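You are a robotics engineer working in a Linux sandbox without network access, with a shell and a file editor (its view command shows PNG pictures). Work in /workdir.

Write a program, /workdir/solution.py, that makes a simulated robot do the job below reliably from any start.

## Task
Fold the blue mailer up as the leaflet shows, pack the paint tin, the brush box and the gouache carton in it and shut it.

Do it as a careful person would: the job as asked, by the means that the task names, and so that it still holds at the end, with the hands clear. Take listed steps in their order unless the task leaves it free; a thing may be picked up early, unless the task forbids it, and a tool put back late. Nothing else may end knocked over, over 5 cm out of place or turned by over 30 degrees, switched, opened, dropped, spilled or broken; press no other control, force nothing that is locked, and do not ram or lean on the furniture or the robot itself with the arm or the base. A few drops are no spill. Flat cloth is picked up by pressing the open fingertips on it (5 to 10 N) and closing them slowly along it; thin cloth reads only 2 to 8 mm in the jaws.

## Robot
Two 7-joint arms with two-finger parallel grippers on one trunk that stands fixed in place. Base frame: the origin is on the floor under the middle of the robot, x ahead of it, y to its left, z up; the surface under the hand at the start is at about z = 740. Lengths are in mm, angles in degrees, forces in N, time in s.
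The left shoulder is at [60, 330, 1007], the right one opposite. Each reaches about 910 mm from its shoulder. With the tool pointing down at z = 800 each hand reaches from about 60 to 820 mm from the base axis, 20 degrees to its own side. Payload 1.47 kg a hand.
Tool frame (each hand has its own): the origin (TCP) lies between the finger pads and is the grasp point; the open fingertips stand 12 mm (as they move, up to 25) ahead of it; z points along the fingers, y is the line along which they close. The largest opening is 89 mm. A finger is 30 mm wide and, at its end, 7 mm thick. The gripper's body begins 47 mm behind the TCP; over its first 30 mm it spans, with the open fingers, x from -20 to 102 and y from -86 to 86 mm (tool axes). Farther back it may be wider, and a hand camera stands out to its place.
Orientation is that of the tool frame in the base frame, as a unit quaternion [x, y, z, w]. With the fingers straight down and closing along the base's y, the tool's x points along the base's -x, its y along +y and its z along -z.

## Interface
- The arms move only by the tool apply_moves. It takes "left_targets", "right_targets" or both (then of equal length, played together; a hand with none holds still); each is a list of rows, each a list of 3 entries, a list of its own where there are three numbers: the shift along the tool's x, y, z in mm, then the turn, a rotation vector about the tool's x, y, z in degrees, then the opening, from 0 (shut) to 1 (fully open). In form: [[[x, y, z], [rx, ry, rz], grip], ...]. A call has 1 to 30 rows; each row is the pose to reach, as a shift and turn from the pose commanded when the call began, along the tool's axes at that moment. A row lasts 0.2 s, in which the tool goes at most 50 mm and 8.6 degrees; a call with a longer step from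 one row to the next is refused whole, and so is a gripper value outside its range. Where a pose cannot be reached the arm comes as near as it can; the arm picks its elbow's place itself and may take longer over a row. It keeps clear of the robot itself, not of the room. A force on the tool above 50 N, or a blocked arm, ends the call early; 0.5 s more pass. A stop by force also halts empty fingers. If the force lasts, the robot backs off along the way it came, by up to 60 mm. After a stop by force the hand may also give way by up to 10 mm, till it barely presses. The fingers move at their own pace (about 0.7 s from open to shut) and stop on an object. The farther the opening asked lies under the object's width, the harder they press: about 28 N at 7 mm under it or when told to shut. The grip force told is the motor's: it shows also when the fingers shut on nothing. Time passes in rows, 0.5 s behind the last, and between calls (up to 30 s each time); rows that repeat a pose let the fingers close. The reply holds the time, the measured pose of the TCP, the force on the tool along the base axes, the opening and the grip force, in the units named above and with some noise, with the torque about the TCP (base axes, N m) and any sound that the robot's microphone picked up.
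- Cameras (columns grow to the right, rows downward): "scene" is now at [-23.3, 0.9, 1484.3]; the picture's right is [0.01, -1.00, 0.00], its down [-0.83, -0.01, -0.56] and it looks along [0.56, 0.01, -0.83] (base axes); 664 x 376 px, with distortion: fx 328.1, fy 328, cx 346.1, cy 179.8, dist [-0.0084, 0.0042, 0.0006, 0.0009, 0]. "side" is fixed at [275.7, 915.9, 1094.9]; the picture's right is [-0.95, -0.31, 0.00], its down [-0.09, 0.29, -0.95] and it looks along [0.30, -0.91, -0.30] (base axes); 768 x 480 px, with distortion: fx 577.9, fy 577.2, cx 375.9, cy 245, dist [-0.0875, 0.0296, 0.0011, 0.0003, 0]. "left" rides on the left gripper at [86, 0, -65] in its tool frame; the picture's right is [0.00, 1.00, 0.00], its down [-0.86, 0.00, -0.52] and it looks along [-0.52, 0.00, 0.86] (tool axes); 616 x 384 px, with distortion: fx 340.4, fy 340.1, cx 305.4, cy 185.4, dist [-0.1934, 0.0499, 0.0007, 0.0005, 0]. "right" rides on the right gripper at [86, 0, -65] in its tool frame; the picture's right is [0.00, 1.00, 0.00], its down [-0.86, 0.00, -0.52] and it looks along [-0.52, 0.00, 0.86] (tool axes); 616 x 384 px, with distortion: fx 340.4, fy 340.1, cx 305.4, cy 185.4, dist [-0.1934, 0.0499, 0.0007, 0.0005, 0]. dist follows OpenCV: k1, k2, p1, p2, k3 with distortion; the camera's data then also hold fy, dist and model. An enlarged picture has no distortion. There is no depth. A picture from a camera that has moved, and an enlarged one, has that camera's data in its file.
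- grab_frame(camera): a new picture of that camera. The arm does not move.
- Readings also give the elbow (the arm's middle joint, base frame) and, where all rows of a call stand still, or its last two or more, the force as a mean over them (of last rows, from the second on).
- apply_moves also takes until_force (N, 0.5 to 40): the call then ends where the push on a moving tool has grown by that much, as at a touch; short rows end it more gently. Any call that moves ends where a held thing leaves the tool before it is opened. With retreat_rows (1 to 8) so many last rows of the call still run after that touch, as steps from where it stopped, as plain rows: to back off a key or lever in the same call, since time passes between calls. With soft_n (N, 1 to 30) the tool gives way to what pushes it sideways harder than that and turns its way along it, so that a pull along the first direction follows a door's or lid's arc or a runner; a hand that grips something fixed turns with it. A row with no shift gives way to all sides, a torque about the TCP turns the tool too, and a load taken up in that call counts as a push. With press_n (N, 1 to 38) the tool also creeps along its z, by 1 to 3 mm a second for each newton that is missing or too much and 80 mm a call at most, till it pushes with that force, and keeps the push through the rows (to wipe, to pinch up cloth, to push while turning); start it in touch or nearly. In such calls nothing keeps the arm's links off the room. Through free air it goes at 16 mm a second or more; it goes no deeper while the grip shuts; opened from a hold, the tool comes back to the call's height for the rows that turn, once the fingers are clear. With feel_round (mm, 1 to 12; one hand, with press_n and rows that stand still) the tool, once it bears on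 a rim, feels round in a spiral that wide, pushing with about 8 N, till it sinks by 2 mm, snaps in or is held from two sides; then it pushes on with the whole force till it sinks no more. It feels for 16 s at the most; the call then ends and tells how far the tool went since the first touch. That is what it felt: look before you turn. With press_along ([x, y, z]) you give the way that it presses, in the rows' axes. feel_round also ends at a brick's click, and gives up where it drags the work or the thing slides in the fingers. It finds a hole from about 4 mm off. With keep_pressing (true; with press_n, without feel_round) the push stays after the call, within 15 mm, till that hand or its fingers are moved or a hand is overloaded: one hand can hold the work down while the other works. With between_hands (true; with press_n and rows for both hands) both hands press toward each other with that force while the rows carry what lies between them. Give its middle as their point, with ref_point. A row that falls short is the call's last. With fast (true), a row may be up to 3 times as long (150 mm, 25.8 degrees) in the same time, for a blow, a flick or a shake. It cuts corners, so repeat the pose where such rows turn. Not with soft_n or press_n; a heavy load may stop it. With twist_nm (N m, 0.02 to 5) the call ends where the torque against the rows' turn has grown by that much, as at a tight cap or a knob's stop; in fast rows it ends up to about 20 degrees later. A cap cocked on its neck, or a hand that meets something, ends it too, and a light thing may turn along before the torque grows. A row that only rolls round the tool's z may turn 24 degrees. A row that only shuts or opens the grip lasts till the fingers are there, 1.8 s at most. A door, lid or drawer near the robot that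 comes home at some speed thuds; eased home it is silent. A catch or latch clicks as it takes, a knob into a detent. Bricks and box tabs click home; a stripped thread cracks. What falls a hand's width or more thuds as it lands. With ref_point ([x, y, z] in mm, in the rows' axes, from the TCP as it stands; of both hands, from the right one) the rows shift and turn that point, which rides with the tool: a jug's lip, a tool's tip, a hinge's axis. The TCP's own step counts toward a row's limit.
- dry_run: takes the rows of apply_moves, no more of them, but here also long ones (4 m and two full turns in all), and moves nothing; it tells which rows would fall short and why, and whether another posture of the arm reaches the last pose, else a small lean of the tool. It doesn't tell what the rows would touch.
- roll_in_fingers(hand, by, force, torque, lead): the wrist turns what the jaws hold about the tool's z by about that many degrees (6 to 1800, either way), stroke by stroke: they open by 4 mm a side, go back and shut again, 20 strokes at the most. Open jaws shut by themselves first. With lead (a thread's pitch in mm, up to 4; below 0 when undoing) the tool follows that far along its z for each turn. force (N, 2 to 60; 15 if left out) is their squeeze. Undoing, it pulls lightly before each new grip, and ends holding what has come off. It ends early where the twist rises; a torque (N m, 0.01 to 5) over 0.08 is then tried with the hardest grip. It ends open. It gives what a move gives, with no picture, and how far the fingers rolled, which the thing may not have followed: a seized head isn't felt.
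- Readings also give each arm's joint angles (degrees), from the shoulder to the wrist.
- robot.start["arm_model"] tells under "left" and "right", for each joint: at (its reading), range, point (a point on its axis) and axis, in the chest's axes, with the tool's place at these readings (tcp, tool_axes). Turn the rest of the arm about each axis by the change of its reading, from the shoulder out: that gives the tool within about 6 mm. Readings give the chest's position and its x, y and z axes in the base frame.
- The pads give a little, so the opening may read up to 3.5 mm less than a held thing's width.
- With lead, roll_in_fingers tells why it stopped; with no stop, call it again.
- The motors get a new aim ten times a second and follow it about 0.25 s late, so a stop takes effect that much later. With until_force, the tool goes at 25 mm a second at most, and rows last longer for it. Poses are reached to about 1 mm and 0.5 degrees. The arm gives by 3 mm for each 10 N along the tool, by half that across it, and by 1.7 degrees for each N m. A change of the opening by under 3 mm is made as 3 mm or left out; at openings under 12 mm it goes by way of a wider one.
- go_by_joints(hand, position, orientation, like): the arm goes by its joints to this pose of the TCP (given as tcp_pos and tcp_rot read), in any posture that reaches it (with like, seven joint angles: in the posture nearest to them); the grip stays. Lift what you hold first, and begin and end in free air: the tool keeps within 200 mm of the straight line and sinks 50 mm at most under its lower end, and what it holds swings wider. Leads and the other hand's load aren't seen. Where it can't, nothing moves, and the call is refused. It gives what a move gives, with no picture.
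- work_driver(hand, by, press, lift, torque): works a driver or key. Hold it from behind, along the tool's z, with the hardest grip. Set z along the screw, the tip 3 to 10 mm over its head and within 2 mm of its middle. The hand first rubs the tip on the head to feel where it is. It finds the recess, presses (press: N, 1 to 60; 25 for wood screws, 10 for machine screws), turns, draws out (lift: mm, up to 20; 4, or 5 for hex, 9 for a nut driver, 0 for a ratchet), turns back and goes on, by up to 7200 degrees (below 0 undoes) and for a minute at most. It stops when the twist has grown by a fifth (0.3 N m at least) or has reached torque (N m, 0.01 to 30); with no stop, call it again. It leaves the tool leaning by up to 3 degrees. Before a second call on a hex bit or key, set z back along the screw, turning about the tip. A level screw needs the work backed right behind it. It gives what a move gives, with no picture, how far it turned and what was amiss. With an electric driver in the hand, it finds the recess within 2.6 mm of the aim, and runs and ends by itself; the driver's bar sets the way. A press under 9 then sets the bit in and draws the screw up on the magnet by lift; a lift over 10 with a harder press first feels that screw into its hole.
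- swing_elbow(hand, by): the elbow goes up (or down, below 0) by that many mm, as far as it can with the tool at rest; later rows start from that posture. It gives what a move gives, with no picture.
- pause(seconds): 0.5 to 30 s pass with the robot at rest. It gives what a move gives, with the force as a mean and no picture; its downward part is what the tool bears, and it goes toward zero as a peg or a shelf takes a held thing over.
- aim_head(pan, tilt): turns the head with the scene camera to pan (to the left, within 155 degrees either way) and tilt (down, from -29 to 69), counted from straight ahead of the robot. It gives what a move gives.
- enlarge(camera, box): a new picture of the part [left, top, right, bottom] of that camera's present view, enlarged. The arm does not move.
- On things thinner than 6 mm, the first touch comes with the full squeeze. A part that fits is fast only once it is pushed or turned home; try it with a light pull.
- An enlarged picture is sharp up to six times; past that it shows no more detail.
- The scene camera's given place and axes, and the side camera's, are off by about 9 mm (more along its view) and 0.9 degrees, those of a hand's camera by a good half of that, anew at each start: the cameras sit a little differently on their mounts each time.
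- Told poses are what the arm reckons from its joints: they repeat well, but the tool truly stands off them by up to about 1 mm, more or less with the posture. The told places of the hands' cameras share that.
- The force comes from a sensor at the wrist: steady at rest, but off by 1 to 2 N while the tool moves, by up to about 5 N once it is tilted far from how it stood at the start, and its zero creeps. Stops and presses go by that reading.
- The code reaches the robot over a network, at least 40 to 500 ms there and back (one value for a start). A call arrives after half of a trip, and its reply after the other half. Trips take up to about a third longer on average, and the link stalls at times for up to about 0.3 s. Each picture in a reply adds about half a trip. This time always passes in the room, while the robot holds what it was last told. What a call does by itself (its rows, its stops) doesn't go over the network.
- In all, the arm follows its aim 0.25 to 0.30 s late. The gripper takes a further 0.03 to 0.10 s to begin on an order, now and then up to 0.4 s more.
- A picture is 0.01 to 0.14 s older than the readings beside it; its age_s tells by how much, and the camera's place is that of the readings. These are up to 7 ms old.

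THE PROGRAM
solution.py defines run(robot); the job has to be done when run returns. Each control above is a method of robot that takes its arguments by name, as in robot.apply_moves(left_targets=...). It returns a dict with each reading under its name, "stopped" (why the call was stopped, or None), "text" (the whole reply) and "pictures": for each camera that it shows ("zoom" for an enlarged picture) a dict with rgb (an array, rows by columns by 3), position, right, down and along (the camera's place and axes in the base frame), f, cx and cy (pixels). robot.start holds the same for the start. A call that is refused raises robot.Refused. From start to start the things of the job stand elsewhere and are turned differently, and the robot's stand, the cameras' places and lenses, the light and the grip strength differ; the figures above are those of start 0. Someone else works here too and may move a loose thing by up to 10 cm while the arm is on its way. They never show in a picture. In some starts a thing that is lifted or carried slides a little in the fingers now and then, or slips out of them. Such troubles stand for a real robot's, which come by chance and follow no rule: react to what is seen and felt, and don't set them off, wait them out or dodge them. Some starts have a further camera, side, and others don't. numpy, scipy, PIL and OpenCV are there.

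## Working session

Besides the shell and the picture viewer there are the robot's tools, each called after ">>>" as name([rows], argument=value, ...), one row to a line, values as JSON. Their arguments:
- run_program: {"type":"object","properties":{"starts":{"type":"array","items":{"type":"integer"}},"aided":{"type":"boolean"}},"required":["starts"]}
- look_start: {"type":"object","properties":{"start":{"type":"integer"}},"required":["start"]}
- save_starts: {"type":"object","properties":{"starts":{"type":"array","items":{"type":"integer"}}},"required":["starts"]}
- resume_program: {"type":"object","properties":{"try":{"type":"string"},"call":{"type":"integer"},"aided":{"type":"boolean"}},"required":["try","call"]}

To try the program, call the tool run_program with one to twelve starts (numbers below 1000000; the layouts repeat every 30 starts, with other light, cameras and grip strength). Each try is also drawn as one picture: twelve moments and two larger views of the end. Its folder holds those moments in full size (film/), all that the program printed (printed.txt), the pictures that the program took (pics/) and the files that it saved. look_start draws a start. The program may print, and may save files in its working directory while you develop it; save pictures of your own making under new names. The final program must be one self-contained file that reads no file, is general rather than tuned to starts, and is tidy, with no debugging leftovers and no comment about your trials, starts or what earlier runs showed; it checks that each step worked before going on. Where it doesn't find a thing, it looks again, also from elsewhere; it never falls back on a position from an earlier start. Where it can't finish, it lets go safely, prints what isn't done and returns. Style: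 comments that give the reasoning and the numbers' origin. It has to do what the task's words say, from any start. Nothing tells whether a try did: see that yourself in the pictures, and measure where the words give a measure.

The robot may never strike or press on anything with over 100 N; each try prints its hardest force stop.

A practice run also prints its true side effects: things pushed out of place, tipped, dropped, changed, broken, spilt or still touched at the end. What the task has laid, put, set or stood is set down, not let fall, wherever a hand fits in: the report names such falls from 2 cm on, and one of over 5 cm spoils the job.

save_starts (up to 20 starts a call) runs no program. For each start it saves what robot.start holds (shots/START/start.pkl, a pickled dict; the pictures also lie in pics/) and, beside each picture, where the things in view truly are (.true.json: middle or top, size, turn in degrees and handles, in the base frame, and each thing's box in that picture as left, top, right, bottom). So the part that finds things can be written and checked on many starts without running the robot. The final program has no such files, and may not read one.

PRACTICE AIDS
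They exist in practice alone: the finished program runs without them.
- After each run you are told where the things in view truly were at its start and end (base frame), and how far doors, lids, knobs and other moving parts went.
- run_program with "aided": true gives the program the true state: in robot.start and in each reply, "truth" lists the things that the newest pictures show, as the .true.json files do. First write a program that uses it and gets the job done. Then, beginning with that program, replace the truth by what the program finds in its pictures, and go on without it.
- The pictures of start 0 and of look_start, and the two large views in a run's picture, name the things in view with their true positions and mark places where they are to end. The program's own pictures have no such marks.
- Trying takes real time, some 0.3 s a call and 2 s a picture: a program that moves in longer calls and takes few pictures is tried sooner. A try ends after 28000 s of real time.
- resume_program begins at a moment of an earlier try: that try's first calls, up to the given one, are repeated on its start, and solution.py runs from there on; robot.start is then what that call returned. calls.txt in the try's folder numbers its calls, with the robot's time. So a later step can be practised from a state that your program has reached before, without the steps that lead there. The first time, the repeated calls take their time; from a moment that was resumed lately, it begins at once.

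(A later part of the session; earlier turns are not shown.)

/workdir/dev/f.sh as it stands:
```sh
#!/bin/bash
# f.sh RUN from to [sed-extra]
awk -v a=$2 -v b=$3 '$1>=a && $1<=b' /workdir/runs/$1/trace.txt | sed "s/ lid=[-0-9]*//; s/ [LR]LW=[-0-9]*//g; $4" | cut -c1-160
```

>>> run_program(starts=[1,3,5,7,8,9,26], aided=true)

```text
start 1: the program ran to its end; ended at 501 s after 240 calls; force stops 1, the hardest at 57 N; side effects: none; picture: runs/081_start1/film.png
truly, at the start (base frame, mm): blue mailer middle [410.0, 220.0, 741.0], turned -149.0 degrees; paint tin middle [503.0, -342.0, 757.0], turned -174.0 degrees; blue mailer inside top [413.0, 217.0, 743.0], turned -149.0 degrees; brush box middle [495.0, -265.0, 757.0], turned -174.0 degrees; gouache carton middle [489.0, -198.0, 757.0], turned -174.0 degrees; goods board middle [496.0, -272.0, 744.0], turned -174.0 degrees; blue mailer back wall middle [460.0, 138.0, 741.0], turned to -0.0 degrees (shut 90.0, open 0.0); blue mailer lid middle [508.0, 57.0, 741.0], turned to 0.0 degrees (shut 90.0, open 0.0); blue mailer right back ear middle [350.0, 73.0, 741.0], turned to 0.0 degrees (shut 90.0, open 0.0); blue mailer right lid wing middle [408.0, -4.0, 741.0], turned to 0.0 degrees (shut 90.0, open 0.0); blue mailer left back ear middle [569.0, 204.0, 741.0], turned to 0.0 degrees (shut 90.0, open 0.0); blue mailer right outer wall middle [292.0, 149.0, 741.0], turned to -0.0 degrees (shut 90.0, open 0.0); blue mailer left lid wing middle [610.0, 117.0, 741.0], turned to 0.0 degrees (shut 90.0, open 0.0); blue mailer tuck flap middle [555.0, -21.0, 741.0], turned to -0.0 degrees (shut 90.0, open 0.0); blue mailer right wall top middle [260.0, 130.0, 741.0], turned to 0.0 degrees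 (shut 90.0, open 0.0); blue mailer left outer wall middle [529.0, 291.0, 741.0], turned to 0.0 degrees (shut 90.0, open 0.0)
truly, at the end (base frame, mm): blue mailer middle [430.0, 198.0, 741.0], turned -112.0 degrees; paint tin middle [503.0, -342.0, 757.0], turned -174.0 degrees; blue mailer inside top [434.0, 197.0, 743.0], turned -112.0 degrees; brush box middle [495.0, -265.0, 757.0], turned -174.0 degrees; gouache carton middle [489.0, -198.0, 757.0], turned -174.0 degrees; blue mailer left inner wall middle [505.0, 387.0, 769.0], turned to 1.0 degrees (shut 90.0, open 0.0); blue mailer left front ear middle [429.0, 334.0, 775.0], turned to 21.7 degrees (shut 90.0, open 0.0); blue mailer left lid wing middle [551.0, 277.0, 867.0], turned to -1.5 degrees (shut 90.0, open 0.0); goods board middle [496.0, -272.0, 744.0], turned -174.0 degrees; blue mailer left wall top middle [495.0, 361.0, 745.0], turned to 39.5 degrees (shut 90.0, open 0.0); blue mailer left outer wall middle [481.0, 326.0, 742.0], turned to 0.7 degrees (shut 90.0, open 0.0); blue mailer left back ear middle [501.0, 282.0, 775.0], turned to 79.7 degrees (shut 90.0, open 0.0); blue mailer front wall middle [372.0, 221.0, 776.0], turned to 89.5 degrees (shut 90.0, open 0.0); blue mailer tuck flap middle [534.0, 157.0, 953.0], turned to 0.2 degrees (shut 90.0, open 0.0); blue mailer lid middle [507.0, 167.0, 867.0], turned to -17.4 degrees (shut 90.0, open 0.0); blue mailer back wall middle [488.0, 175.0, 776.0], turned to 88.5 degrees (shut 90.0, open 0.0)
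truly, parts that move: blue mailer back wall turns from 90 (shut) to 0 (open) degrees: -0 at the start, -0 to 91.8 on the way, 88.5 at the end; blue mailer lid turns from 90 (shut) to 0 (open) degrees: 0 at the start, -46.7 to 23.2 on the way, -17.4 at the end; blue mailer right back ear turns from 90 (shut) to 0 (open) degrees: 0 at the start, -21.7 to 138.8 on the way, 89.5 at the end; blue mailer right lid wing turns from 90 (shut) to 0 (open) degrees: 0 at the start, -0.1 to 0.1 on the way, -0.1 at the end; blue mailer left back ear turns from 90 (shut) to 0 (open) degrees: 0 at the start, -45.3 to 138.6 on the way, 79.7 at the end; blue mailer right outer wall turns from 90 (shut) to 0 (open) degrees: -0 at the start, -0 to 90.3 on the way, 89.6 at the end; blue mailer left lid wing turns from 90 (shut) to 0 (open) degrees: 0 at the start, -2.1 to 39.1 on the way, -1.5 at the end; blue mailer tuck flap turns from 90 (shut) to 0 (open) degrees: -0 at the start, -0 to 0.4 on the way, 0.2 at the end
   WALL 2 -55
   at call 172 BW=88 FW=90 LBE=80 LFE=89 RBE=90 RFE=90 RIW=90 ROW=90 RWT=89 lid=-15
Trouble in locking the left side wall: the side wall is not between the fingers.
   STOP 179 stopped (left hand): the force on the tool passed its limit at 57 N (the readings are from after the stop); the commanded pose is 
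While letting go: stopped (left hand): the force on the tool passed its limit at 57 N (the readings are from after the stop); the commanded pose is now the measured one
   at call 204 BW=88 FW=90 LBE=80 LFE=22 LOW=-2 LWT=39 RBE=90 RFE=90 RIW=92 ROW=90 RWT=87 lid=-17
Trouble in locking the left side wall: the side wall is not between the fingers.
   at call 232 BW=88 FW=89 LBE=80 LFE=22 LWT=40 RBE=90 RFE=90 RIW=92 ROW=90 RWT=87 lid=-17
Trouble in locking the left side wall: the side wall is not between the fingers.
Not done: locking the left side wall, opening the lid wide, measuring the tray, packing the paint tin, packing the brush box, packing the gouache carton, folding the tuck flap, folding the lid's wings, shutting the lid.
BW=88 FW=90 LBE=80 LFE=22 LWT=40 RBE=90 RFE=90 RIW=92 ROW=90 RWT=87 lid=-17

start 3: the program ran to its end; ended at 735 s after 365 calls; force stops 0; side effects: none; picture: runs/081_start3/film.png
truly, at the start (base frame, mm): blue mailer middle [581.0, 255.0, 741.0], turned -71.0 degrees; paint tin middle [638.0, -282.0, 757.0], turned 142.0 degrees; blue mailer inside top [585.0, 256.0, 743.0], turned -71.0 degrees; brush box middle [686.0, -221.0, 757.0], turned 142.0 degrees; gouache carton middle [727.0, -168.0, 757.0], turned 142.0 degrees; blue mailer front wall middle [491.0, 224.0, 741.0], turned to 0.0 degrees (shut 90.0, open 0.0); blue mailer left front ear middle [451.0, 345.0, 741.0], turned to -0.0 degrees (shut 90.0, open 0.0); blue mailer right front ear middle [533.0, 103.0, 741.0], turned to -0.0 degrees (shut 90.0, open 0.0); blue mailer left outer wall middle [537.0, 385.0, 741.0], turned to 0.0 degrees (shut 90.0, open 0.0); goods board middle [681.0, -227.0, 744.0], turned 142.0 degrees; blue mailer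 left wall top middle [525.0, 421.0, 741.0], turned to 0.0 degrees (shut 90.0, open 0.0); blue mailer right outer wall middle [626.0, 124.0, 741.0], turned to 0.0 degrees (shut 90.0, open 0.0); blue mailer left inner wall middle [512.0, 456.0, 741.0], turned to 0.0 degrees (shut 90.0, open 0.0); blue mailer right inner wall middle [650.0, 53.0, 741.0], turned to 0.0 degrees (shut 90.0, open 0.0); blue mailer right wall top middle [638.0, 88.0, 741.0], turned to 0.0 degrees (shut 90.0, open 0.0); blue mailer back wall middle [672.0, 286.0, 741.0], turned to -0.0 degrees (shut 90.0, open 0.0)
truly, at the end (base frame, mm): blue mailer middle [454.0, 142.0, 741.0], turned -94.0 degrees; paint tin middle [455.0, 142.0, 751.0], turned 86.0 degrees; blue mailer inside top [458.0, 141.0, 743.0], turned -94.0 degrees; brush box middle [456.0, 144.0, 767.0], turned 85.0 degrees; gouache carton middle [456.0, 143.0, 783.0], turned 85.0 degrees; blue mailer left wall top middle [462.0, 242.0, 810.0], turned to 92.5 degrees (shut 90.0, open 0.0); blue mailer left front ear middle [428.0, 244.0, 775.0], turned to 89.5 degrees (shut 90.0, open 0.0); blue mailer left outer wall middle [462.0, 245.0, 776.0], turned to 89.6 degrees (shut 90.0, open 0.0); blue mailer left lid wing middle [462.0, 233.0, 782.0], turned to 90.2 degrees (shut 90.0, open 0.0); blue mailer left inner wall middle [462.0, 238.0, 776.0], turned to 86.9 degrees (shut 90.0, open 0.0); blue mailer left back ear middle [495.0, 239.0, 774.0], turned to 89.6 degrees (shut 90.0, open 0.0); goods board middle [681.0, -227.0, 744.0], turned 142.0 degrees; blue mailer lid middle [455.0, 142.0, 808.0], turned to 91.1 degrees (shut 90.0, open 0.0); blue mailer front wall middle [393.0, 147.0, 776.0], turned to 89.3 degrees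 (shut 90.0, open 0.0); blue mailer tuck flap middle [396.0, 146.0, 775.0], turned to 88.5 degrees (shut 90.0, open 0.0); blue mailer right wall top middle [447.0, 42.0, 811.0], turned to 87.3 degrees (shut 90.0, open 0.0)
truly, parts that move: blue mailer front wall turns from 90 (shut) to 0 (open) degrees: 0 at the start, 0 to 103.6 on the way, 89.3 at the end; blue mailer left front ear turns from 90 (shut) to 0 (open) degrees: -0 at the start, -0 to 137.5 on the way, 89.5 at the end; blue mailer right front ear turns from 90 (shut) to 0 (open) degrees: -0 at the start, -0 to 138.1 on the way, 89.5 at the end; blue mailer left outer wall turns from 90 (shut) to 0 (open) degrees: 0 at the start, 0 to 90.2 on the way, 89.6 at the end; blue mailer left wall top turns from 90 (shut) to 0 (open) degrees: 0 at the start, 0 to 98.1 on the way, 92.5 at the end; blue mailer right outer wall turns from 90 (shut) to 0 (open) degrees: 0 at the start, 0 to 90.4 on the way, 89.6 at the end; blue mailer left inner wall turns from 90 (shut) to 0 (open) degrees: 0 at the start, 0 to 106.9 on the way, 86.9 at the end; blue mailer right inner wall turns from 90 (shut) to 0 (open) degrees: 0 at the start, 0 to 121.6 on the way, 92.1 at the end
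   WALL 2 -13
The mailer is folded, packed and shut.
BW=91 FW=89 LBE=90 LFE=90 LIW=87 LLW=90 LOW=90 LWT=92 RBE=90 RFE=90 RIW=92 RLW=89 ROW=90 RWT=87 TF=88 lid=91

start 5: the program ran to its end; ended at 728 s after 353 calls; force stops 0; side effects: none; picture: runs/081_start5/film.png
truly, at the start (base frame, mm): blue mailer middle [579.0, 260.0, 741.0], turned -72.0 degrees; paint tin middle [557.0, -137.0, 757.0], turned 12.0 degrees; blue mailer inside top [583.0, 261.0, 743.0], turned -72.0 degrees; brush box middle [572.0, -214.0, 757.0], turned 12.0 degrees; gouache carton middle [586.0, -279.0, 757.0], turned 12.0 degrees; blue mailer front wall middle [488.0, 230.0, 741.0], turned to 0.0 degrees (shut 90.0, open 0.0); goods board middle [571.0, -206.0, 744.0], turned 12.0 degrees; blue mailer left front ear middle [449.0, 351.0, 741.0], turned to -0.0 degrees (shut 90.0, open 0.0); blue mailer right front ear middle [529.0, 109.0, 741.0], turned to -0.0 degrees (shut 90.0, open 0.0); blue mailer left outer wall middle [536.0, 391.0, 741.0], turned to 0.0 degrees (shut 90.0, open 0.0); blue mailer right outer wall middle [622.0, 129.0, 741.0], turned to 0.0 degrees (shut 90.0, open 0.0); blue mailer left wall top middle [524.0, 427.0, 741.0], turned to 0.0 degrees (shut 90.0, open 0.0); blue mailer right wall top middle [634.0, 93.0, 741.0], turned to 0.0 degrees (shut 90.0, open 0.0); blue mailer left inner wall middle [512.0, 462.0, 741.0], turned to 0.0 degrees (shut 90.0, open 0.0); blue mailer back wall middle [670.0, 290.0, 741.0], turned to -0.0 degrees (shut 90.0, open 0.0); blue mailer right inner wall middle [646.0, 57.0, 741.0], turned to 0.0 degrees (shut 90.0, open 0.0)
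truly, at the end (base frame, mm): blue mailer middle [455.0, 141.0, 741.0], turned -94.0 degrees; paint tin middle [455.0, 142.0, 751.0], turned 86.0 degrees; blue mailer inside top [459.0, 141.0, 743.0], turned -94.0 degrees; brush box middle [455.0, 144.0, 767.0], turned 86.0 degrees; gouache carton middle [455.0, 143.0, 783.0], turned 86.0 degrees; blue mailer left wall top middle [462.0, 241.0, 811.0], turned to 90.0 degrees (shut 90.0, open 0.0); blue mailer left front ear middle [428.0, 244.0, 775.0], turned to 89.5 degrees (shut 90.0, open 0.0); goods board middle [571.0, -206.0, 744.0], turned 12.0 degrees; blue mailer left outer wall middle [463.0, 245.0, 776.0], turned to 89.6 degrees (shut 90.0, open 0.0); blue mailer left lid wing middle [463.0, 233.0, 782.0], turned to 89.2 degrees (shut 90.0, open 0.0); blue mailer left inner wall middle [462.0, 237.0, 777.0], turned to 89.4 degrees (shut 90.0, open 0.0); blue mailer left back ear middle [496.0, 239.0, 774.0], turned to 89.6 degrees (shut 90.0, open 0.0); blue mailer lid middle [455.0, 141.0, 808.0], turned to 91.1 degrees (shut 90.0, open 0.0); blue mailer right wall top middle [448.0, 41.0, 811.0], turned to 87.1 degrees (shut 90.0, open 0.0); blue mailer front wall middle [393.0, 146.0, 776.0], turned to 89.3 degrees (shut 90.0, open 0.0); blue mailer tuck flap middle [396.0, 146.0, 775.0], turned to 88.5 degrees (shut 90.0, open 0.0)
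truly, parts that move: blue mailer front wall turns from 90 (shut) to 0 (open) degrees: 0 at the start, 0 to 103.6 on the way, 89.3 at the end; blue mailer left front ear turns from 90 (shut) to 0 (open) degrees: -0 at the start, -0 to 136 on the way, 89.5 at the end; blue mailer right front ear turns from 90 (shut) to 0 (open) degrees: -0 at the start, -0.3 to 141.9 on the way, 89.5 at the end; blue mailer left outer wall turns from 90 (shut) to 0 (open) degrees: 0 at the start, 0 to 89.9 on the way, 89.6 at the end; blue mailer right outer wall turns from 90 (shut) to 0 (open) degrees: 0 at the start, 0 to 90.3 on the way, 89.6 at the end; blue mailer left wall top turns from 90 (shut) to 0 (open) degrees: 0 at the start, 0 to 98.1 on the way, 90 at the end; blue mailer right wall top turns from 90 (shut) to 0 (open) degrees: 0 at the start, 0 to 88 on the way, 87.1 at the end; blue mailer left inner wall turns from 90 (shut) to 0 (open) degrees: 0 at the start, 0 to 109.9 on the way, 89.4 at the end
   WALL 2 -13
The mailer is folded, packed and shut.
BW=91 FW=89 LBE=90 LFE=90 LIW=89 LLW=89 LOW=90 LWT=90 RBE=90 RFE=90 RIW=92 RLW=89 ROW=90 RWT=87 TF=88 lid=91

start 7: the program ran to its end; ended at 810 s after 392 calls; force stops 0; side effects: none; picture: runs/081_start7/film.png
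truly, at the start (base frame, mm): blue mailer middle [516.0, 285.0, 741.0], turned -71.0 degrees; paint tin middle [470.0, -146.0, 757.0], turned 8.0 degrees; blue mailer inside top [519.0, 287.0, 743.0], turned -71.0 degrees; brush box middle [481.0, -223.0, 757.0], turned 8.0 degrees; gouache carton middle [491.0, -289.0, 757.0], turned 8.0 degrees; goods board middle [480.0, -215.0, 744.0], turned 8.0 degrees; blue mailer front wall middle [425.0, 254.0, 741.0], turned to 0.0 degrees (shut 90.0, open 0.0); blue mailer right front ear middle [469.0, 134.0, 741.0], turned to -0.0 degrees (shut 90.0, open 0.0); blue mailer left front ear middle [384.0, 374.0, 741.0], turned to -0.0 degrees (shut 90.0, open 0.0); blue mailer right outer wall middle [561.0, 155.0, 741.0], turned to 0.0 degrees (shut 90.0, open 0.0); blue mailer left outer wall middle [470.0, 416.0, 741.0], turned to 0.0 degrees (shut 90.0, open 0.0); blue mailer back wall middle [606.0, 317.0, 741.0], turned to -0.0 degrees (shut 90.0, open 0.0); blue mailer right wall top middle [574.0, 119.0, 741.0], turned to 0.0 degrees (shut 90.0, open 0.0); blue mailer left wall top middle [457.0, 451.0, 741.0], turned to 0.0 degrees (shut 90.0, open 0.0); blue mailer right back ear middle [647.0, 196.0, 741.0], turned to 0.0 degrees (shut 90.0, open 0.0); blue mailer left back ear middle [563.0, 437.0, 741.0], turned to 0.0 degrees (shut 90.0, open 0.0)
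truly, at the end (base frame, mm): blue mailer middle [451.0, 143.0, 741.0], turned -93.0 degrees; paint tin middle [452.0, 142.0, 751.0], turned 87.0 degrees; blue mailer inside top [455.0, 142.0, 743.0], turned -93.0 degrees; brush box middle [452.0, 142.0, 767.0], turned 87.0 degrees; gouache carton middle [451.0, 143.0, 783.0], turned 87.0 degrees; goods board middle [480.0, -215.0, 744.0], turned 8.0 degrees; blue mailer left wall top middle [456.0, 243.0, 810.0], turned to 90.6 degrees (shut 90.0, open 0.0); blue mailer left front ear middle [422.0, 244.0, 775.0], turned to 89.5 degrees (shut 90.0, open 0.0); blue mailer left outer wall middle [456.0, 246.0, 776.0], turned to 89.6 degrees (shut 90.0, open 0.0); blue mailer left lid wing middle [456.0, 235.0, 782.0], turned to 89.2 degrees (shut 90.0, open 0.0); blue mailer left inner wall middle [456.0, 239.0, 776.0], turned to 88.9 degrees (shut 90.0, open 0.0); blue mailer left back ear middle [489.0, 241.0, 774.0], turned to 89.6 degrees (shut 90.0, open 0.0); blue mailer lid middle [451.0, 143.0, 808.0], turned to 91.1 degrees (shut 90.0, open 0.0); blue mailer front wall middle [389.0, 146.0, 776.0], turned to 89.3 degrees (shut 90.0, open 0.0); blue mailer right wall top middle [445.0, 43.0, 811.0], turned to 86.7 degrees (shut 90.0, open 0.0); blue mailer tuck flap middle [392.0, 146.0, 775.0], turned to 88.5 degrees (shut 90.0, open 0.0)
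truly, parts that move: blue mailer front wall turns from 90 (shut) to 0 (open) degrees: 0 at the start, 0 to 102.9 on the way, 89.3 at the end; blue mailer right front ear turns from 90 (shut) to 0 (open) degrees: -0 at the start, -0.2 to 139 on the way, 89.5 at the end; blue mailer left front ear turns from 90 (shut) to 0 (open) degrees: -0 at the start, -0.1 to 137.7 on the way, 89.5 at the end; blue mailer right outer wall turns from 90 (shut) to 0 (open) degrees: 0 at the start, 0 to 90.3 on the way, 89.6 at the end; blue mailer left outer wall turns from 90 (shut) to 0 (open) degrees: 0 at the start, 0 to 89.9 on the way, 89.6 at the end; blue mailer back wall turns from 90 (shut) to 0 (open) degrees: -0 at the start, -0 to 95 on the way, 91.1 at the end; blue mailer right wall top turns from 90 (shut) to 0 (open) degrees: 0 at the start, 0 to 87.9 on the way, 86.7 at the end; blue mailer left wall top turns from 90 (shut) to 0 (open) degrees: 0 at the start, 0 to 98.1 on the way, 90.6 at the end
   WALL 2 -15
   at call 221 BW=89 FW=90 LBE=90 LFE=90 LIW=89 LOW=90 LWT=91 RBE=90 RFE=90 RIW=92 ROW=90 RWT=87 lid=-57
Trouble in packing the paint tin: the right hand lost what it held.
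   at call 260 BW=89 FW=90 LBE=90 LFE=90 LIW=89 LOW=90 LWT=91 RBE=90 RFE=90 RIW=92 ROW=90 RWT=87 lid=-56
Trouble in packing the brush box: the right hand lost what it held.
The mailer is folded, packed and shut.
BW=91 FW=89 LBE=90 LFE=90 LIW=89 LLW=89 LOW=90 LWT=91 RBE=90 RFE=90 RIW=93 RLW=89 ROW=90 RWT=87 TF=88 lid=91

start 8: the program ran to its end; ended at 188 s after 104 calls; force stops 0; side effects: none; picture: runs/081_start8/film.png
truly, at the start (base frame, mm): blue mailer middle [535.0, 232.0, 741.0], turned -113.0 degrees; paint tin middle [696.0, -209.0, 757.0], turned -39.0 degrees; blue mailer inside top [539.0, 231.0, 743.0], turned -113.0 degrees; brush box middle [647.0, -270.0, 757.0], turned -39.0 degrees; gouache carton middle [605.0, -322.0, 757.0], turned -39.0 degrees; goods board middle [652.0, -264.0, 744.0], turned -39.0 degrees; blue mailer right front ear middle [399.0, 151.0, 741.0], turned to -0.0 degrees (shut 90.0, open 0.0); blue mailer front wall middle [447.0, 269.0, 741.0], turned to 0.0 degrees (shut 90.0, open 0.0); blue mailer right outer wall middle [482.0, 105.0, 741.0], turned to 0.0 degrees (shut 90.0, open 0.0); blue mailer right wall top middle [468.0, 70.0, 741.0], turned to 0.0 degrees (shut 90.0, open 0.0); blue mailer right inner wall middle [453.0, 36.0, 741.0], turned to 0.0 degrees (shut 90.0, open 0.0); blue mailer right back ear middle [574.0, 78.0, 741.0], turned to 0.0 degrees (shut 90.0, open 0.0); blue mailer back wall middle [624.0, 195.0, 741.0], turned to -0.0 degrees (shut 90.0, open 0.0); blue mailer left front ear middle [497.0, 386.0, 741.0], turned to -0.0 degrees (shut 90.0, open 0.0); blue mailer left outer wall middle [588.0, 360.0, 741.0], turned to 0.0 degrees (shut 90.0, open 0.0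); blue mailer right lid wing middle [666.0, 50.0, 741.0], turned to 0.0 degrees (shut 90.0, open 0.0)
truly, at the end (base frame, mm): blue mailer middle [536.0, 237.0, 742.0], turned -113.0 degrees; paint tin middle [696.0, -209.0, 757.0], turned -39.0 degrees; blue mailer inside top [539.0, 236.0, 743.0], turned -113.0 degrees; brush box middle [647.0, -270.0, 757.0], turned -39.0 degrees; gouache carton middle [605.0, -322.0, 757.0], turned -39.0 degrees; blue mailer left front ear middle [497.0, 391.0, 742.0], turned to 0.0 degrees (shut 90.0, open 0.0); blue mailer front wall middle [447.0, 274.0, 742.0], turned to -0.0 degrees (shut 90.0, open 0.0); blue mailer left wall top middle [603.0, 399.0, 742.0], turned to -0.0 degrees (shut 90.0, open 0.0); blue mailer left inner wall middle [617.0, 434.0, 742.0], turned to -0.0 degrees (shut 90.0, open 0.0); blue mailer left outer wall middle [589.0, 364.0, 742.0], turned to 0.0 degrees (shut 90.0, open 0.0); goods board middle [652.0, -264.0, 744.0], turned -39.0 degrees; blue mailer left back ear middle [672.0, 318.0, 742.0], turned to 0.0 degrees (shut 90.0, open 0.0); blue mailer right front ear middle [399.0, 156.0, 742.0], turned to -0.0 degrees (shut 90.0, open 0.0)
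truly, parts that move: blue mailer right front ear turns from 90 (shut) to 0 (open) degrees: -0 at the start, -0 to -0 on the way, -0 at the end; blue mailer front wall turns from 90 (shut) to 0 (open) degrees: 0 at the start, 0 to 0.1 on the way, -0 at the end; blue mailer right outer wall turns from 90 (shut) to 0 (open) degrees: 0 at the start, 0 to 0 on the way, 0 at the end; blue mailer right wall top turns from 90 (shut) to 0 (open) degrees: 0 at the start, 0 to 0 on the way, -0 at the end; blue mailer right inner wall turns from 90 (shut) to 0 (open) degrees: 0 at the start, 0 to 0 on the way, -0 at the end; blue mailer right back ear turns from 90 (shut) to 0 (open) degrees: 0 at the start, 0 to 0 on the way, 0 at the end; blue mailer back wall turns from 90 (shut) to 0 (open) degrees: -0 at the start, -0 to -0 on the way, 0 at the end; blue mailer left front ear turns from 90 (shut) to 0 (open) degrees: -0 at the start, -0 to -0 on the way, 0 at the end
   STOP 38 stopped in row 3 (right hand): the arm was blocked (hand on something outside); the commanded pose is now the measured one
   at call 38 
Trouble in folding up the front wall: stopped in row 3 (right hand): the arm was blocked (hand on something outside); the commanded pose is now the measured one.
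   STOP 67 stopped in row 3 (right hand): the arm was blocked (hand on something outside); the commanded pose is now the measured one
   at call 67 
Trouble in folding up the front wall: stopped in row 3 (right hand): the arm was blocked (hand on something outside); the commanded pose is now the measured one.
   STOP 96 stopped in row 3 (right hand): the arm was blocked (hand on something outside); the commanded pose is now the measured one
   at call 96 
Trouble in folding up the front wall: stopped in row 3 (right hand): the arm was blocked (hand on something outside); the commanded pose is now the measured one.
Not done: folding up the front wall, folding up the back wall, folding in the left ears, folding in the right ears, locking the right side wall, locking the left side wall, opening the lid wide, measuring the tray, packing the paint tin, packing the brush box, packing the gouache carton, folding the tuck flap, folding the lid's wings, shutting the lid.

start 9: the program ran to its end; ended at 749 s after 366 calls; force stops 0; side effects: none; picture: runs/081_start9/film.png
truly, at the start (base frame, mm): blue mailer middle [527.0, 219.0, 741.0], turned -64.0 degrees; paint tin middle [665.0, -163.0, 757.0], turned -29.0 degrees; blue mailer inside top [530.0, 221.0, 743.0], turned -64.0 degrees; brush box middle [627.0, -231.0, 757.0], turned -29.0 degrees; gouache carton middle [594.0, -289.0, 757.0], turned -29.0 degrees; blue mailer front wall middle [441.0, 177.0, 741.0], turned to 0.0 degrees (shut 90.0, open 0.0); blue mailer left front ear middle [385.0, 291.0, 741.0], turned to -0.0 degrees (shut 90.0, open 0.0); blue mailer left outer wall middle [465.0, 343.0, 741.0], turned to 0.0 degrees (shut 90.0, open 0.0); goods board middle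 [631.0, -224.0, 744.0], turned -29.0 degrees; blue mailer right front ear middle [499.0, 63.0, 741.0], turned to -0.0 degrees (shut 90.0, open 0.0); blue mailer left wall top middle [448.0, 377.0, 741.0], turned to 0.0 degrees (shut 90.0, open 0.0); blue mailer right outer wall middle [588.0, 96.0, 741.0], turned to 0.0 degrees (shut 90.0, open 0.0); blue mailer back wall middle [613.0, 262.0, 741.0], turned to -0.0 degrees (shut 90.0, open 0.0); blue mailer left inner wall middle [432.0, 410.0, 741.0], turned to 0.0 degrees (shut 90.0, open 0.0); blue mailer left back ear middle [555.0, 375.0, 741.0], turned to 0.0 degrees (shut 90.0, open 0.0); blue mailer right wall top middle [605.0, 62.0, 741.0], turned to 0.0 degrees (shut 90.0, open 0.0)
truly, at the end (base frame, mm): blue mailer middle [451.0, 140.0, 741.0], turned -95.0 degrees; paint tin middle [448.0, 140.0, 751.0], turned -95.0 degrees; blue mailer inside top [455.0, 139.0, 743.0], turned -95.0 degrees; brush box middle [450.0, 141.0, 767.0], turned -95.0 degrees; gouache carton middle [449.0, 140.0, 783.0], turned -95.0 degrees; blue mailer left wall top middle [460.0, 240.0, 810.0], turned to 91.5 degrees (shut 90.0, open 0.0); blue mailer left front ear middle [425.0, 242.0, 775.0], turned to 89.5 degrees (shut 90.0, open 0.0); blue mailer left outer wall middle [460.0, 243.0, 776.0], turned to 89.6 degrees (shut 90.0, open 0.0); blue mailer left lid wing middle [460.0, 232.0, 782.0], turned to 89.2 degrees (shut 90.0, open 0.0); blue mailer left inner wall middle [459.0, 236.0, 776.0], turned to 87.9 degrees (shut 90.0, open 0.0); blue mailer left back ear middle [493.0, 237.0, 774.0], turned to 89.6 degrees (shut 90.0, open 0.0); goods board middle [631.0, -224.0, 744.0], turned -29.0 degrees; blue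 mailer lid middle [451.0, 140.0, 808.0], turned to 91.1 degrees (shut 90.0, open 0.0); blue mailer right wall top middle [442.0, 40.0, 811.0], turned to 88.8 degrees (shut 90.0, open 0.0); blue mailer front wall middle [389.0, 145.0, 776.0], turned to 89.3 degrees (shut 90.0, open 0.0); blue mailer tuck flap middle [392.0, 145.0, 775.0], turned to 88.5 degrees (shut 90.0, open 0.0)
truly, parts that move: blue mailer front wall turns from 90 (shut) to 0 (open) degrees: 0 at the start, 0 to 102.6 on the way, 89.3 at the end; blue mailer left front ear turns from 90 (shut) to 0 (open) degrees: -0 at the start, -0 to 137.8 on the way, 89.5 at the end; blue mailer left outer wall turns from 90 (shut) to 0 (open) degrees: 0 at the start, 0 to 90.1 on the way, 89.6 at the end; blue mailer right front ear turns from 90 (shut) to 0 (open) degrees: -0 at the start, -0.1 to 140.2 on the way, 89.5 at the end; blue mailer left wall top turns from 90 (shut) to 0 (open) degrees: 0 at the start, 0 to 98.1 on the way, 91.5 at the end; blue mailer right outer wall turns from 90 (shut) to 0 (open) degrees: 0 at the start, 0 to 90.3 on the way, 89.6 at the end; blue mailer back wall turns from 90 (shut) to 0 (open) degrees: -0 at the start, -0 to 100.4 on the way, 91.1 at the end; blue mailer left inner wall turns from 90 (shut) to 0 (open) degrees: 0 at the start, 0 to 104.3 on the way, 87.9 at the end
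   WALL 2 -13
   at call 234 BW=89 FW=90 LBE=90 LFE=90 LIW=88 LOW=90 LWT=92 RBE=90 RFE=90 RIW=90 ROW=90 RWT=89 lid=-55
Trouble in packing the brush box: the brush box is not where it seemed to be.
The mailer is folded, packed and shut.
BW=91 FW=89 LBE=90 LFE=90 LIW=88 LLW=89 LOW=90 LWT=92 RBE=90 RFE=90 RIW=91 RLW=89 ROW=90 RWT=89 TF=88 lid=91

start 26: the program ran to its end; ended at 954 s after 416 calls; force stops 0; side effects: none; picture: runs/081_start26/film.png
truly, at the start (base frame, mm): blue mailer middle [382.0, 194.0, 741.0], turned -82.0 degrees; paint tin middle [544.0, -235.0, 757.0], turned 91.0 degrees; blue mailer inside top [386.0, 195.0, 743.0], turned -82.0 degrees; brush box middle [622.0, -234.0, 757.0], turned 91.0 degrees; gouache carton middle [689.0, -233.0, 757.0], turned 91.0 degrees; blue mailer lid middle [570.0, 221.0, 741.0], turned to -0.0 degrees (shut 90.0, open 0.0); blue mailer back wall middle [477.0, 208.0, 741.0], turned to -0.0 degrees (shut 90.0, open 0.0); blue mailer right lid wing middle [587.0, 104.0, 741.0], turned to 0.0 degrees (shut 90.0, open 0.0); blue mailer tuck flap middle [660.0, 233.0, 741.0], turned to -0.0 degrees (shut 90.0, open 0.0); blue mailer right back ear middle [493.0, 81.0, 741.0], turned to 0.0 degrees (shut 90.0, open 0.0); blue mailer left lid wing middle [554.0, 337.0, 741.0], turned to 0.0 degrees (shut 90.0, open 0.0); goods board middle [614.0, -234.0, 744.0], turned 91.0 degrees; blue mailer left back ear middle [458.0, 334.0, 741.0], turned to 0.0 degrees (shut 90.0, open 0.0); blue mailer right outer wall middle [401.0, 58.0, 741.0], turned to 0.0 degrees (shut 90.0, open 0.0); blue mailer right wall top middle [406.0, 20.0, 741.0], turned to 0.0 degrees (shut 90.0, open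 0.0); blue mailer right inner wall middle [411.0, -17.0, 741.0], turned to 0.0 degrees (shut 90.0, open 0.0)
truly, at the end (base frame, mm): blue mailer middle [444.0, 139.0, 741.0], turned -95.0 degrees; paint tin middle [443.0, 138.0, 751.0], turned 85.0 degrees; blue mailer inside top [448.0, 139.0, 743.0], turned -95.0 degrees; brush box middle [443.0, 139.0, 767.0], turned 85.0 degrees; gouache carton middle [443.0, 141.0, 783.0], turned 85.0 degrees; blue mailer left wall top middle [452.0, 239.0, 810.0], turned to 93.1 degrees (shut 90.0, open 0.0); blue mailer left front ear middle [418.0, 242.0, 775.0], turned to 89.5 degrees (shut 90.0, open 0.0); blue mailer left outer wall middle [453.0, 242.0, 776.0], turned to 89.6 degrees (shut 90.0, open 0.0); blue mailer left lid wing middle [453.0, 231.0, 782.0], turned to 89.2 degrees (shut 90.0, open 0.0); blue mailer left inner wall middle [452.0, 235.0, 776.0], turned to 86.3 degrees (shut 90.0, open 0.0); blue mailer left back ear middle [486.0, 236.0, 774.0], turned to 89.6 degrees (shut 90.0, open 0.0); goods board middle [614.0, -234.0, 744.0], turned 91.0 degrees; blue mailer lid middle [445.0, 139.0, 808.0], turned to 91.1 degrees (shut 90.0, open 0.0); blue mailer right wall top middle [436.0, 39.0, 811.0], turned to 88.4 degrees (shut 90.0, open 0.0); blue mailer front wall middle [383.0, 144.0, 776.0], turned to 89.3 degrees (shut 90.0, open 0.0); blue mailer tuck flap middle [386.0, 144.0, 775.0], turned to 88.5 degrees (shut 90.0, open 0.0)
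truly, parts that move: blue mailer lid turns from 90 (shut) to 0 (open) degrees: -0 at the start, -93.6 to 91.1 on the way, 91.1 at the end; blue mailer back wall turns from 90 (shut) to 0 (open) degrees: -0 at the start, -0 to 103.7 on the way, 91.1 at the end; blue mailer right lid wing turns from 90 (shut) to 0 (open) degrees: 0 at the start, -1.2 to 172 on the way, 89.2 at the end; blue mailer tuck flap turns from 90 (shut) to 0 (open) degrees: -0 at the start, -3.4 to 119.6 on the way, 88.5 at the end; blue mailer right back ear turns from 90 (shut) to 0 (open) degrees: 0 at the start, -25.9 to 136.9 on the way, 89.6 at the end; blue mailer left lid wing turns from 90 (shut) to 0 (open) degrees: 0 at the start, -1.2 to 172 on the way, 89.2 at the end; blue mailer left back ear turns from 90 (shut) to 0 (open) degrees: 0 at the start, -50.7 to 137.6 on the way, 89.6 at the end; blue mailer right outer wall turns from 90 (shut) to 0 (open) degrees: 0 at the start, 0 to 90.3 on the way, 89.6 at the end
   WALL 2 -34
   at call 228 BW=89 FW=90 LBE=90 LFE=90 LIW=86 LOW=90 LWT=93 RBE=90 RFE=90 RIW=91 ROW=90 RWT=89 lid=-57
Trouble in packing the paint tin: the right hand lost what it held.
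   at call 245 BW=89 FW=90 LBE=90 LFE=90 LIW=86 LOW=90 LWT=93 RBE=90 RFE=90 RIW=91 ROW=90 RWT=89 lid=-57
Trouble in packing the paint tin: the right hand lost what it held.
   at call 306 BW=89 FW=90 LBE=90 LFE=90 LIW=86 LOW=90 LWT=93 RBE=90 RFE=90 RIW=91 ROW=90 RWT=89 lid=-56
Trouble in packing the gouache carton: the right hand lost what it held.
The mailer is folded, packed and shut.
BW=91 FW=89 LBE=90 LFE=90 LIW=86 LLW=89 LOW=90 LWT=93 RBE=90 RFE=90 RIW=91 RLW=89 ROW=90 RWT=88 TF=88 lid=91
```

```bash
cd /workdir; dev/f.sh 081_start1 158 182 "s/ R[A-Z]*=[0-9]*//g"; echo; dev/f.sh 081_start8 26 44; grep fit runs/081_start8/log.txt | head -12
```

```text
158 apply 342s |r 68,-61,45 F-0,1,0 g3 | BW=88 FW=90 LBE=80 LFE=80 @-0,1,2 0
159 apply 346s |r 76,-62,47 F-0,1,-1 g3 | BW=88 FW=89 LBE=80 LFE=80 @8,-1,3 0 t1
162 apply 349s |r 69,-64,47 F-0,1,-1 g3 | BW=88 FW=89 LBE=80 LFE=80 @2,-3,3 -0 t1
163 go_by 354s |l -280,-15,85 F0,-0,0 g0 |r 69,-64,47 F-0,0,-1 g3 | BW=88 FW=89 @2,-3,3 -0 t1
164 apply 355s |l -275,-15,8 F0,-0,0 g0 |r 73,-64,51 F0,0,1 g3 | BW=88 FW=89 @7,-2,2 -0
165 apply 356s |l -237,-15,7 F0,0,1 g0 |r 73,-64,50 F-0,0,0 g3 | BW=88 FW=90 LFE=80 @7,-2,2 -0
166 apply 357s |l -236,-15,7 F0,-0,0 g0 |r 67,-64,51 F2,-0,3 g3 | BW=88 FW=90 LFE=80 @2,-2,2 -0
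167 apply 361s |l -108,-15,125 F-0,-0,-0 g0 |r 69,-64,50 F0,-0,3 g3 | BW=88 FW=90 LBE=80 LFE=80 @3,-1,1 -0
168 apply 365s |l -96,-14,68 F0,-0,-0 g75 |r 69,-64,50 F1,0,6 g3 | FW=90 LBE=80 LFE=80 @3,-1,2 -0
169 apply 367s |l -99,-15,25 F0,-0,-0 g75 |r 69,-64,50 F0,0,5 g3 | FW=90 LBE=80 LFE=80 @3,-1,1 -0
170 apply 369s |l -99,-15,25 F0,-0,-0 g18 |r 69,-64,50 F1,0,6 g3 | FW=90 LBE=80 LFE=81 @3,-1,2 -0
171 apply 371s |l -99,-35,18 F0,0,-0 g18 |r 69,-64,50 F1,0,6 g3 | FW=90 LBE=80 LFE=80 @3,-1,2 -0
172 apply 373s |l -98,-35,18 F3,0,-0 g3 |r 68,-64,50 F-1,-0,4 g3 | FW=90 LBE=80 LFE=89 @2,-2,2 -0
173 apply 373s |l -99,-35,18 F3,0,-0 g3 |r 68,-64,50 F-1,0,4 g3 | FW=90 LBE=80 LFE=89 @2,-2,2 -0
174 apply 375s |l -99,-15,79 F4,-5,-12 g14 |r 64,-58,56 F-3,5,11 g4 | FW=90 LBE=80 LFE=88 @-10,11,33 -5 t17
175 apply 376s |l -97,-15,116 F8,-5,-18 g21 |r 59,-58,63 F-7,6,17 g4 | FW=90 LBE=80 LFE=88 @-20,11,55 -5 t26
176 apply 377s |l -97,-15,116 F8,-5,-19 g22 |r 59,-58,60 F-8,6,18 g4 | FW=90 LBE=80 LFE=87 @-20,11,53 -5 t27
177 apply 378s |l -98,-12,121 F5,-1,-12 g14 |r 63,-63,53 F-5,1,11 g60 | FW=88 LBE=80 LFE=81 @-4,8,70 -9 t17
178 apply 379s |l -99,-10,126 F0,-0,-1 g3 |r 69,-65,136 F-0,-1,0 g60 | FW=88 LBE=80 LFE=74 @13,-4,100 -16 t4
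179 go_by 381s |l -69,7,140 F-0,-1,-1 g3 |r 118,4,182 F0,-3,-1 g60 | FW=89 LBE=80 LFE=19 @99,64,1 12
180 apply 382s |l -71,7,137 F0,-0,-0 g3 |r 118,10,221 F0,0,-0 g60 | FW=89 LBE=80 LFE=21 @99,64,1 12
181 go_by 388s |r 118,10,222 F0,0,-0 g60 | BW=88 FW=89 @99,64,1 12
182 go_by 391s | LFE=21 @99,64,1 12

26 apply 47s |l -45,-144,7 F0,-0,0 g0 |r -51,36,5 F-0,0,1 g0 |  @0,-1,1 -1
27 apply 49s |l -45,-144,0 F0,-0,1 g0 |r -51,36,5 F-0,0,1 g0 |  @0,-1,1 -1
28 apply 51s |l -45,-144,0 F0,-0,0 g0 |r -52,34,4 F2,2,6 g0 |  @-2,-2,1 -1
29 apply 53s |l -45,-144,0 F0,-0,0 g0 |r -52,34,4 F2,5,10 g0 |  @-2,-2,1 -1
30 apply 55s |l -45,-144,1 F0,-0,0 g0 |r -52,33,3 F3,5,15 g0 |  @-2,-2,1 -1
31 apply 56s |l -45,-144,1 F0,-0,0 g0 |r -52,33,3 F2,6,18 g0 |  @-2,-2,1 -1
32 apply 58s |l -45,-144,1 F0,-0,0 g0 |r -52,33,3 F1,7,20 g0 |  @-2,-2,1 -1
33 apply 59s |l -45,-144,1 F0,-0,0 g0 |r -52,33,3 F2,7,23 g0 |  @-2,-2,1 -1
34 apply 62s |l -45,-137,0 F-0,-15,10 g0 |r -52,33,3 F2,7,22 g0 |  @-2,-2,1 -1
35 apply 63s |l -45,-137,0 F0,-14,6 g0 |r -52,33,3 F2,8,24 g0 |  @-2,-2,1 -1
36 apply 64s |l -45,-137,0 F-0,-17,6 g0 |r -52,33,3 F0,8,25 g0 |  @-2,-2,1 -1
37 apply 66s |l -45,-137,0 F0,-14,1 g0 |r -52,33,3 F3,7,27 g0 |  @-2,-2,1 -1
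38 apply 67s |l -45,-137,2 F0,-2,5 g0 |r -52,33,4 F2,-0,3 g0 |  @-2,-2,1 -1
39 apply 68s |l -45,-137,2 F1,-3,6 g0 |r -52,33,4 F2,-0,3 g0 |  @-2,-2,1 -1
40 apply 70s |l -45,-136,2 F0,-3,6 g0 |r -20,32,65 F0,0,-0 g0 |  @-2,-2,2 -1
41 apply 71s |l -45,-136,2 F0,-3,6 g0 |r -20,32,105 F0,-0,-0 g0 |  @-2,-2,2 -1
42 apply 72s |l -45,-136,2 F1,-3,6 g0 |r -21,32,105 F0,-0,-0 g0 |  @-2,-2,2 -1
43 apply 74s |l -46,-135,70 F0,-0,0 g0 |r -21,32,105 F0,0,0 g0 |  @-2,-2,2 -1
44 apply 75s |l -46,-135,110 F0,-0,0 g0 |r -21,32,105 F0,0,0 g0 |  @-2,-2,2 -1
   fit 5 s0.77 c1000 (527,211,-113) e(-8,-21,0)
   fit 17 s1.00 c1042 (536,232,-113) e(1,-0,0)
   fit 18 s1.00 c1041 (536,232,-112) e(1,-0,1) front=1/0
   fit 18 s1.00 c1041 (536,232,-112) e(1,-0,1) front=1/0
   fit 24 s1.00 c581 (536,232,-112) e(1,-0,1)
   fit 24 s1.00 c581 (536,232,-112) e(1,-0,1)
   fit 47 s1.00 c1041 (536,233,-112) e(1,-1,1) front=1/-0
   fit 47 s1.00 c1041 (536,233,-112) e(1,-1,1) front=1/-0
   fit 53 s1.00 c578 (536,233,-112) e(1,-1,1)
   fit 53 s1.00 c578 (536,233,-112) e(1,-1,1)
   fit 76 s1.00 c1042 (536,235,-113) e(1,-1,0) front=1/-0
   fit 76 s1.00 c1042 (536,235,-113) e(1,-1,0) front=1/-0
```

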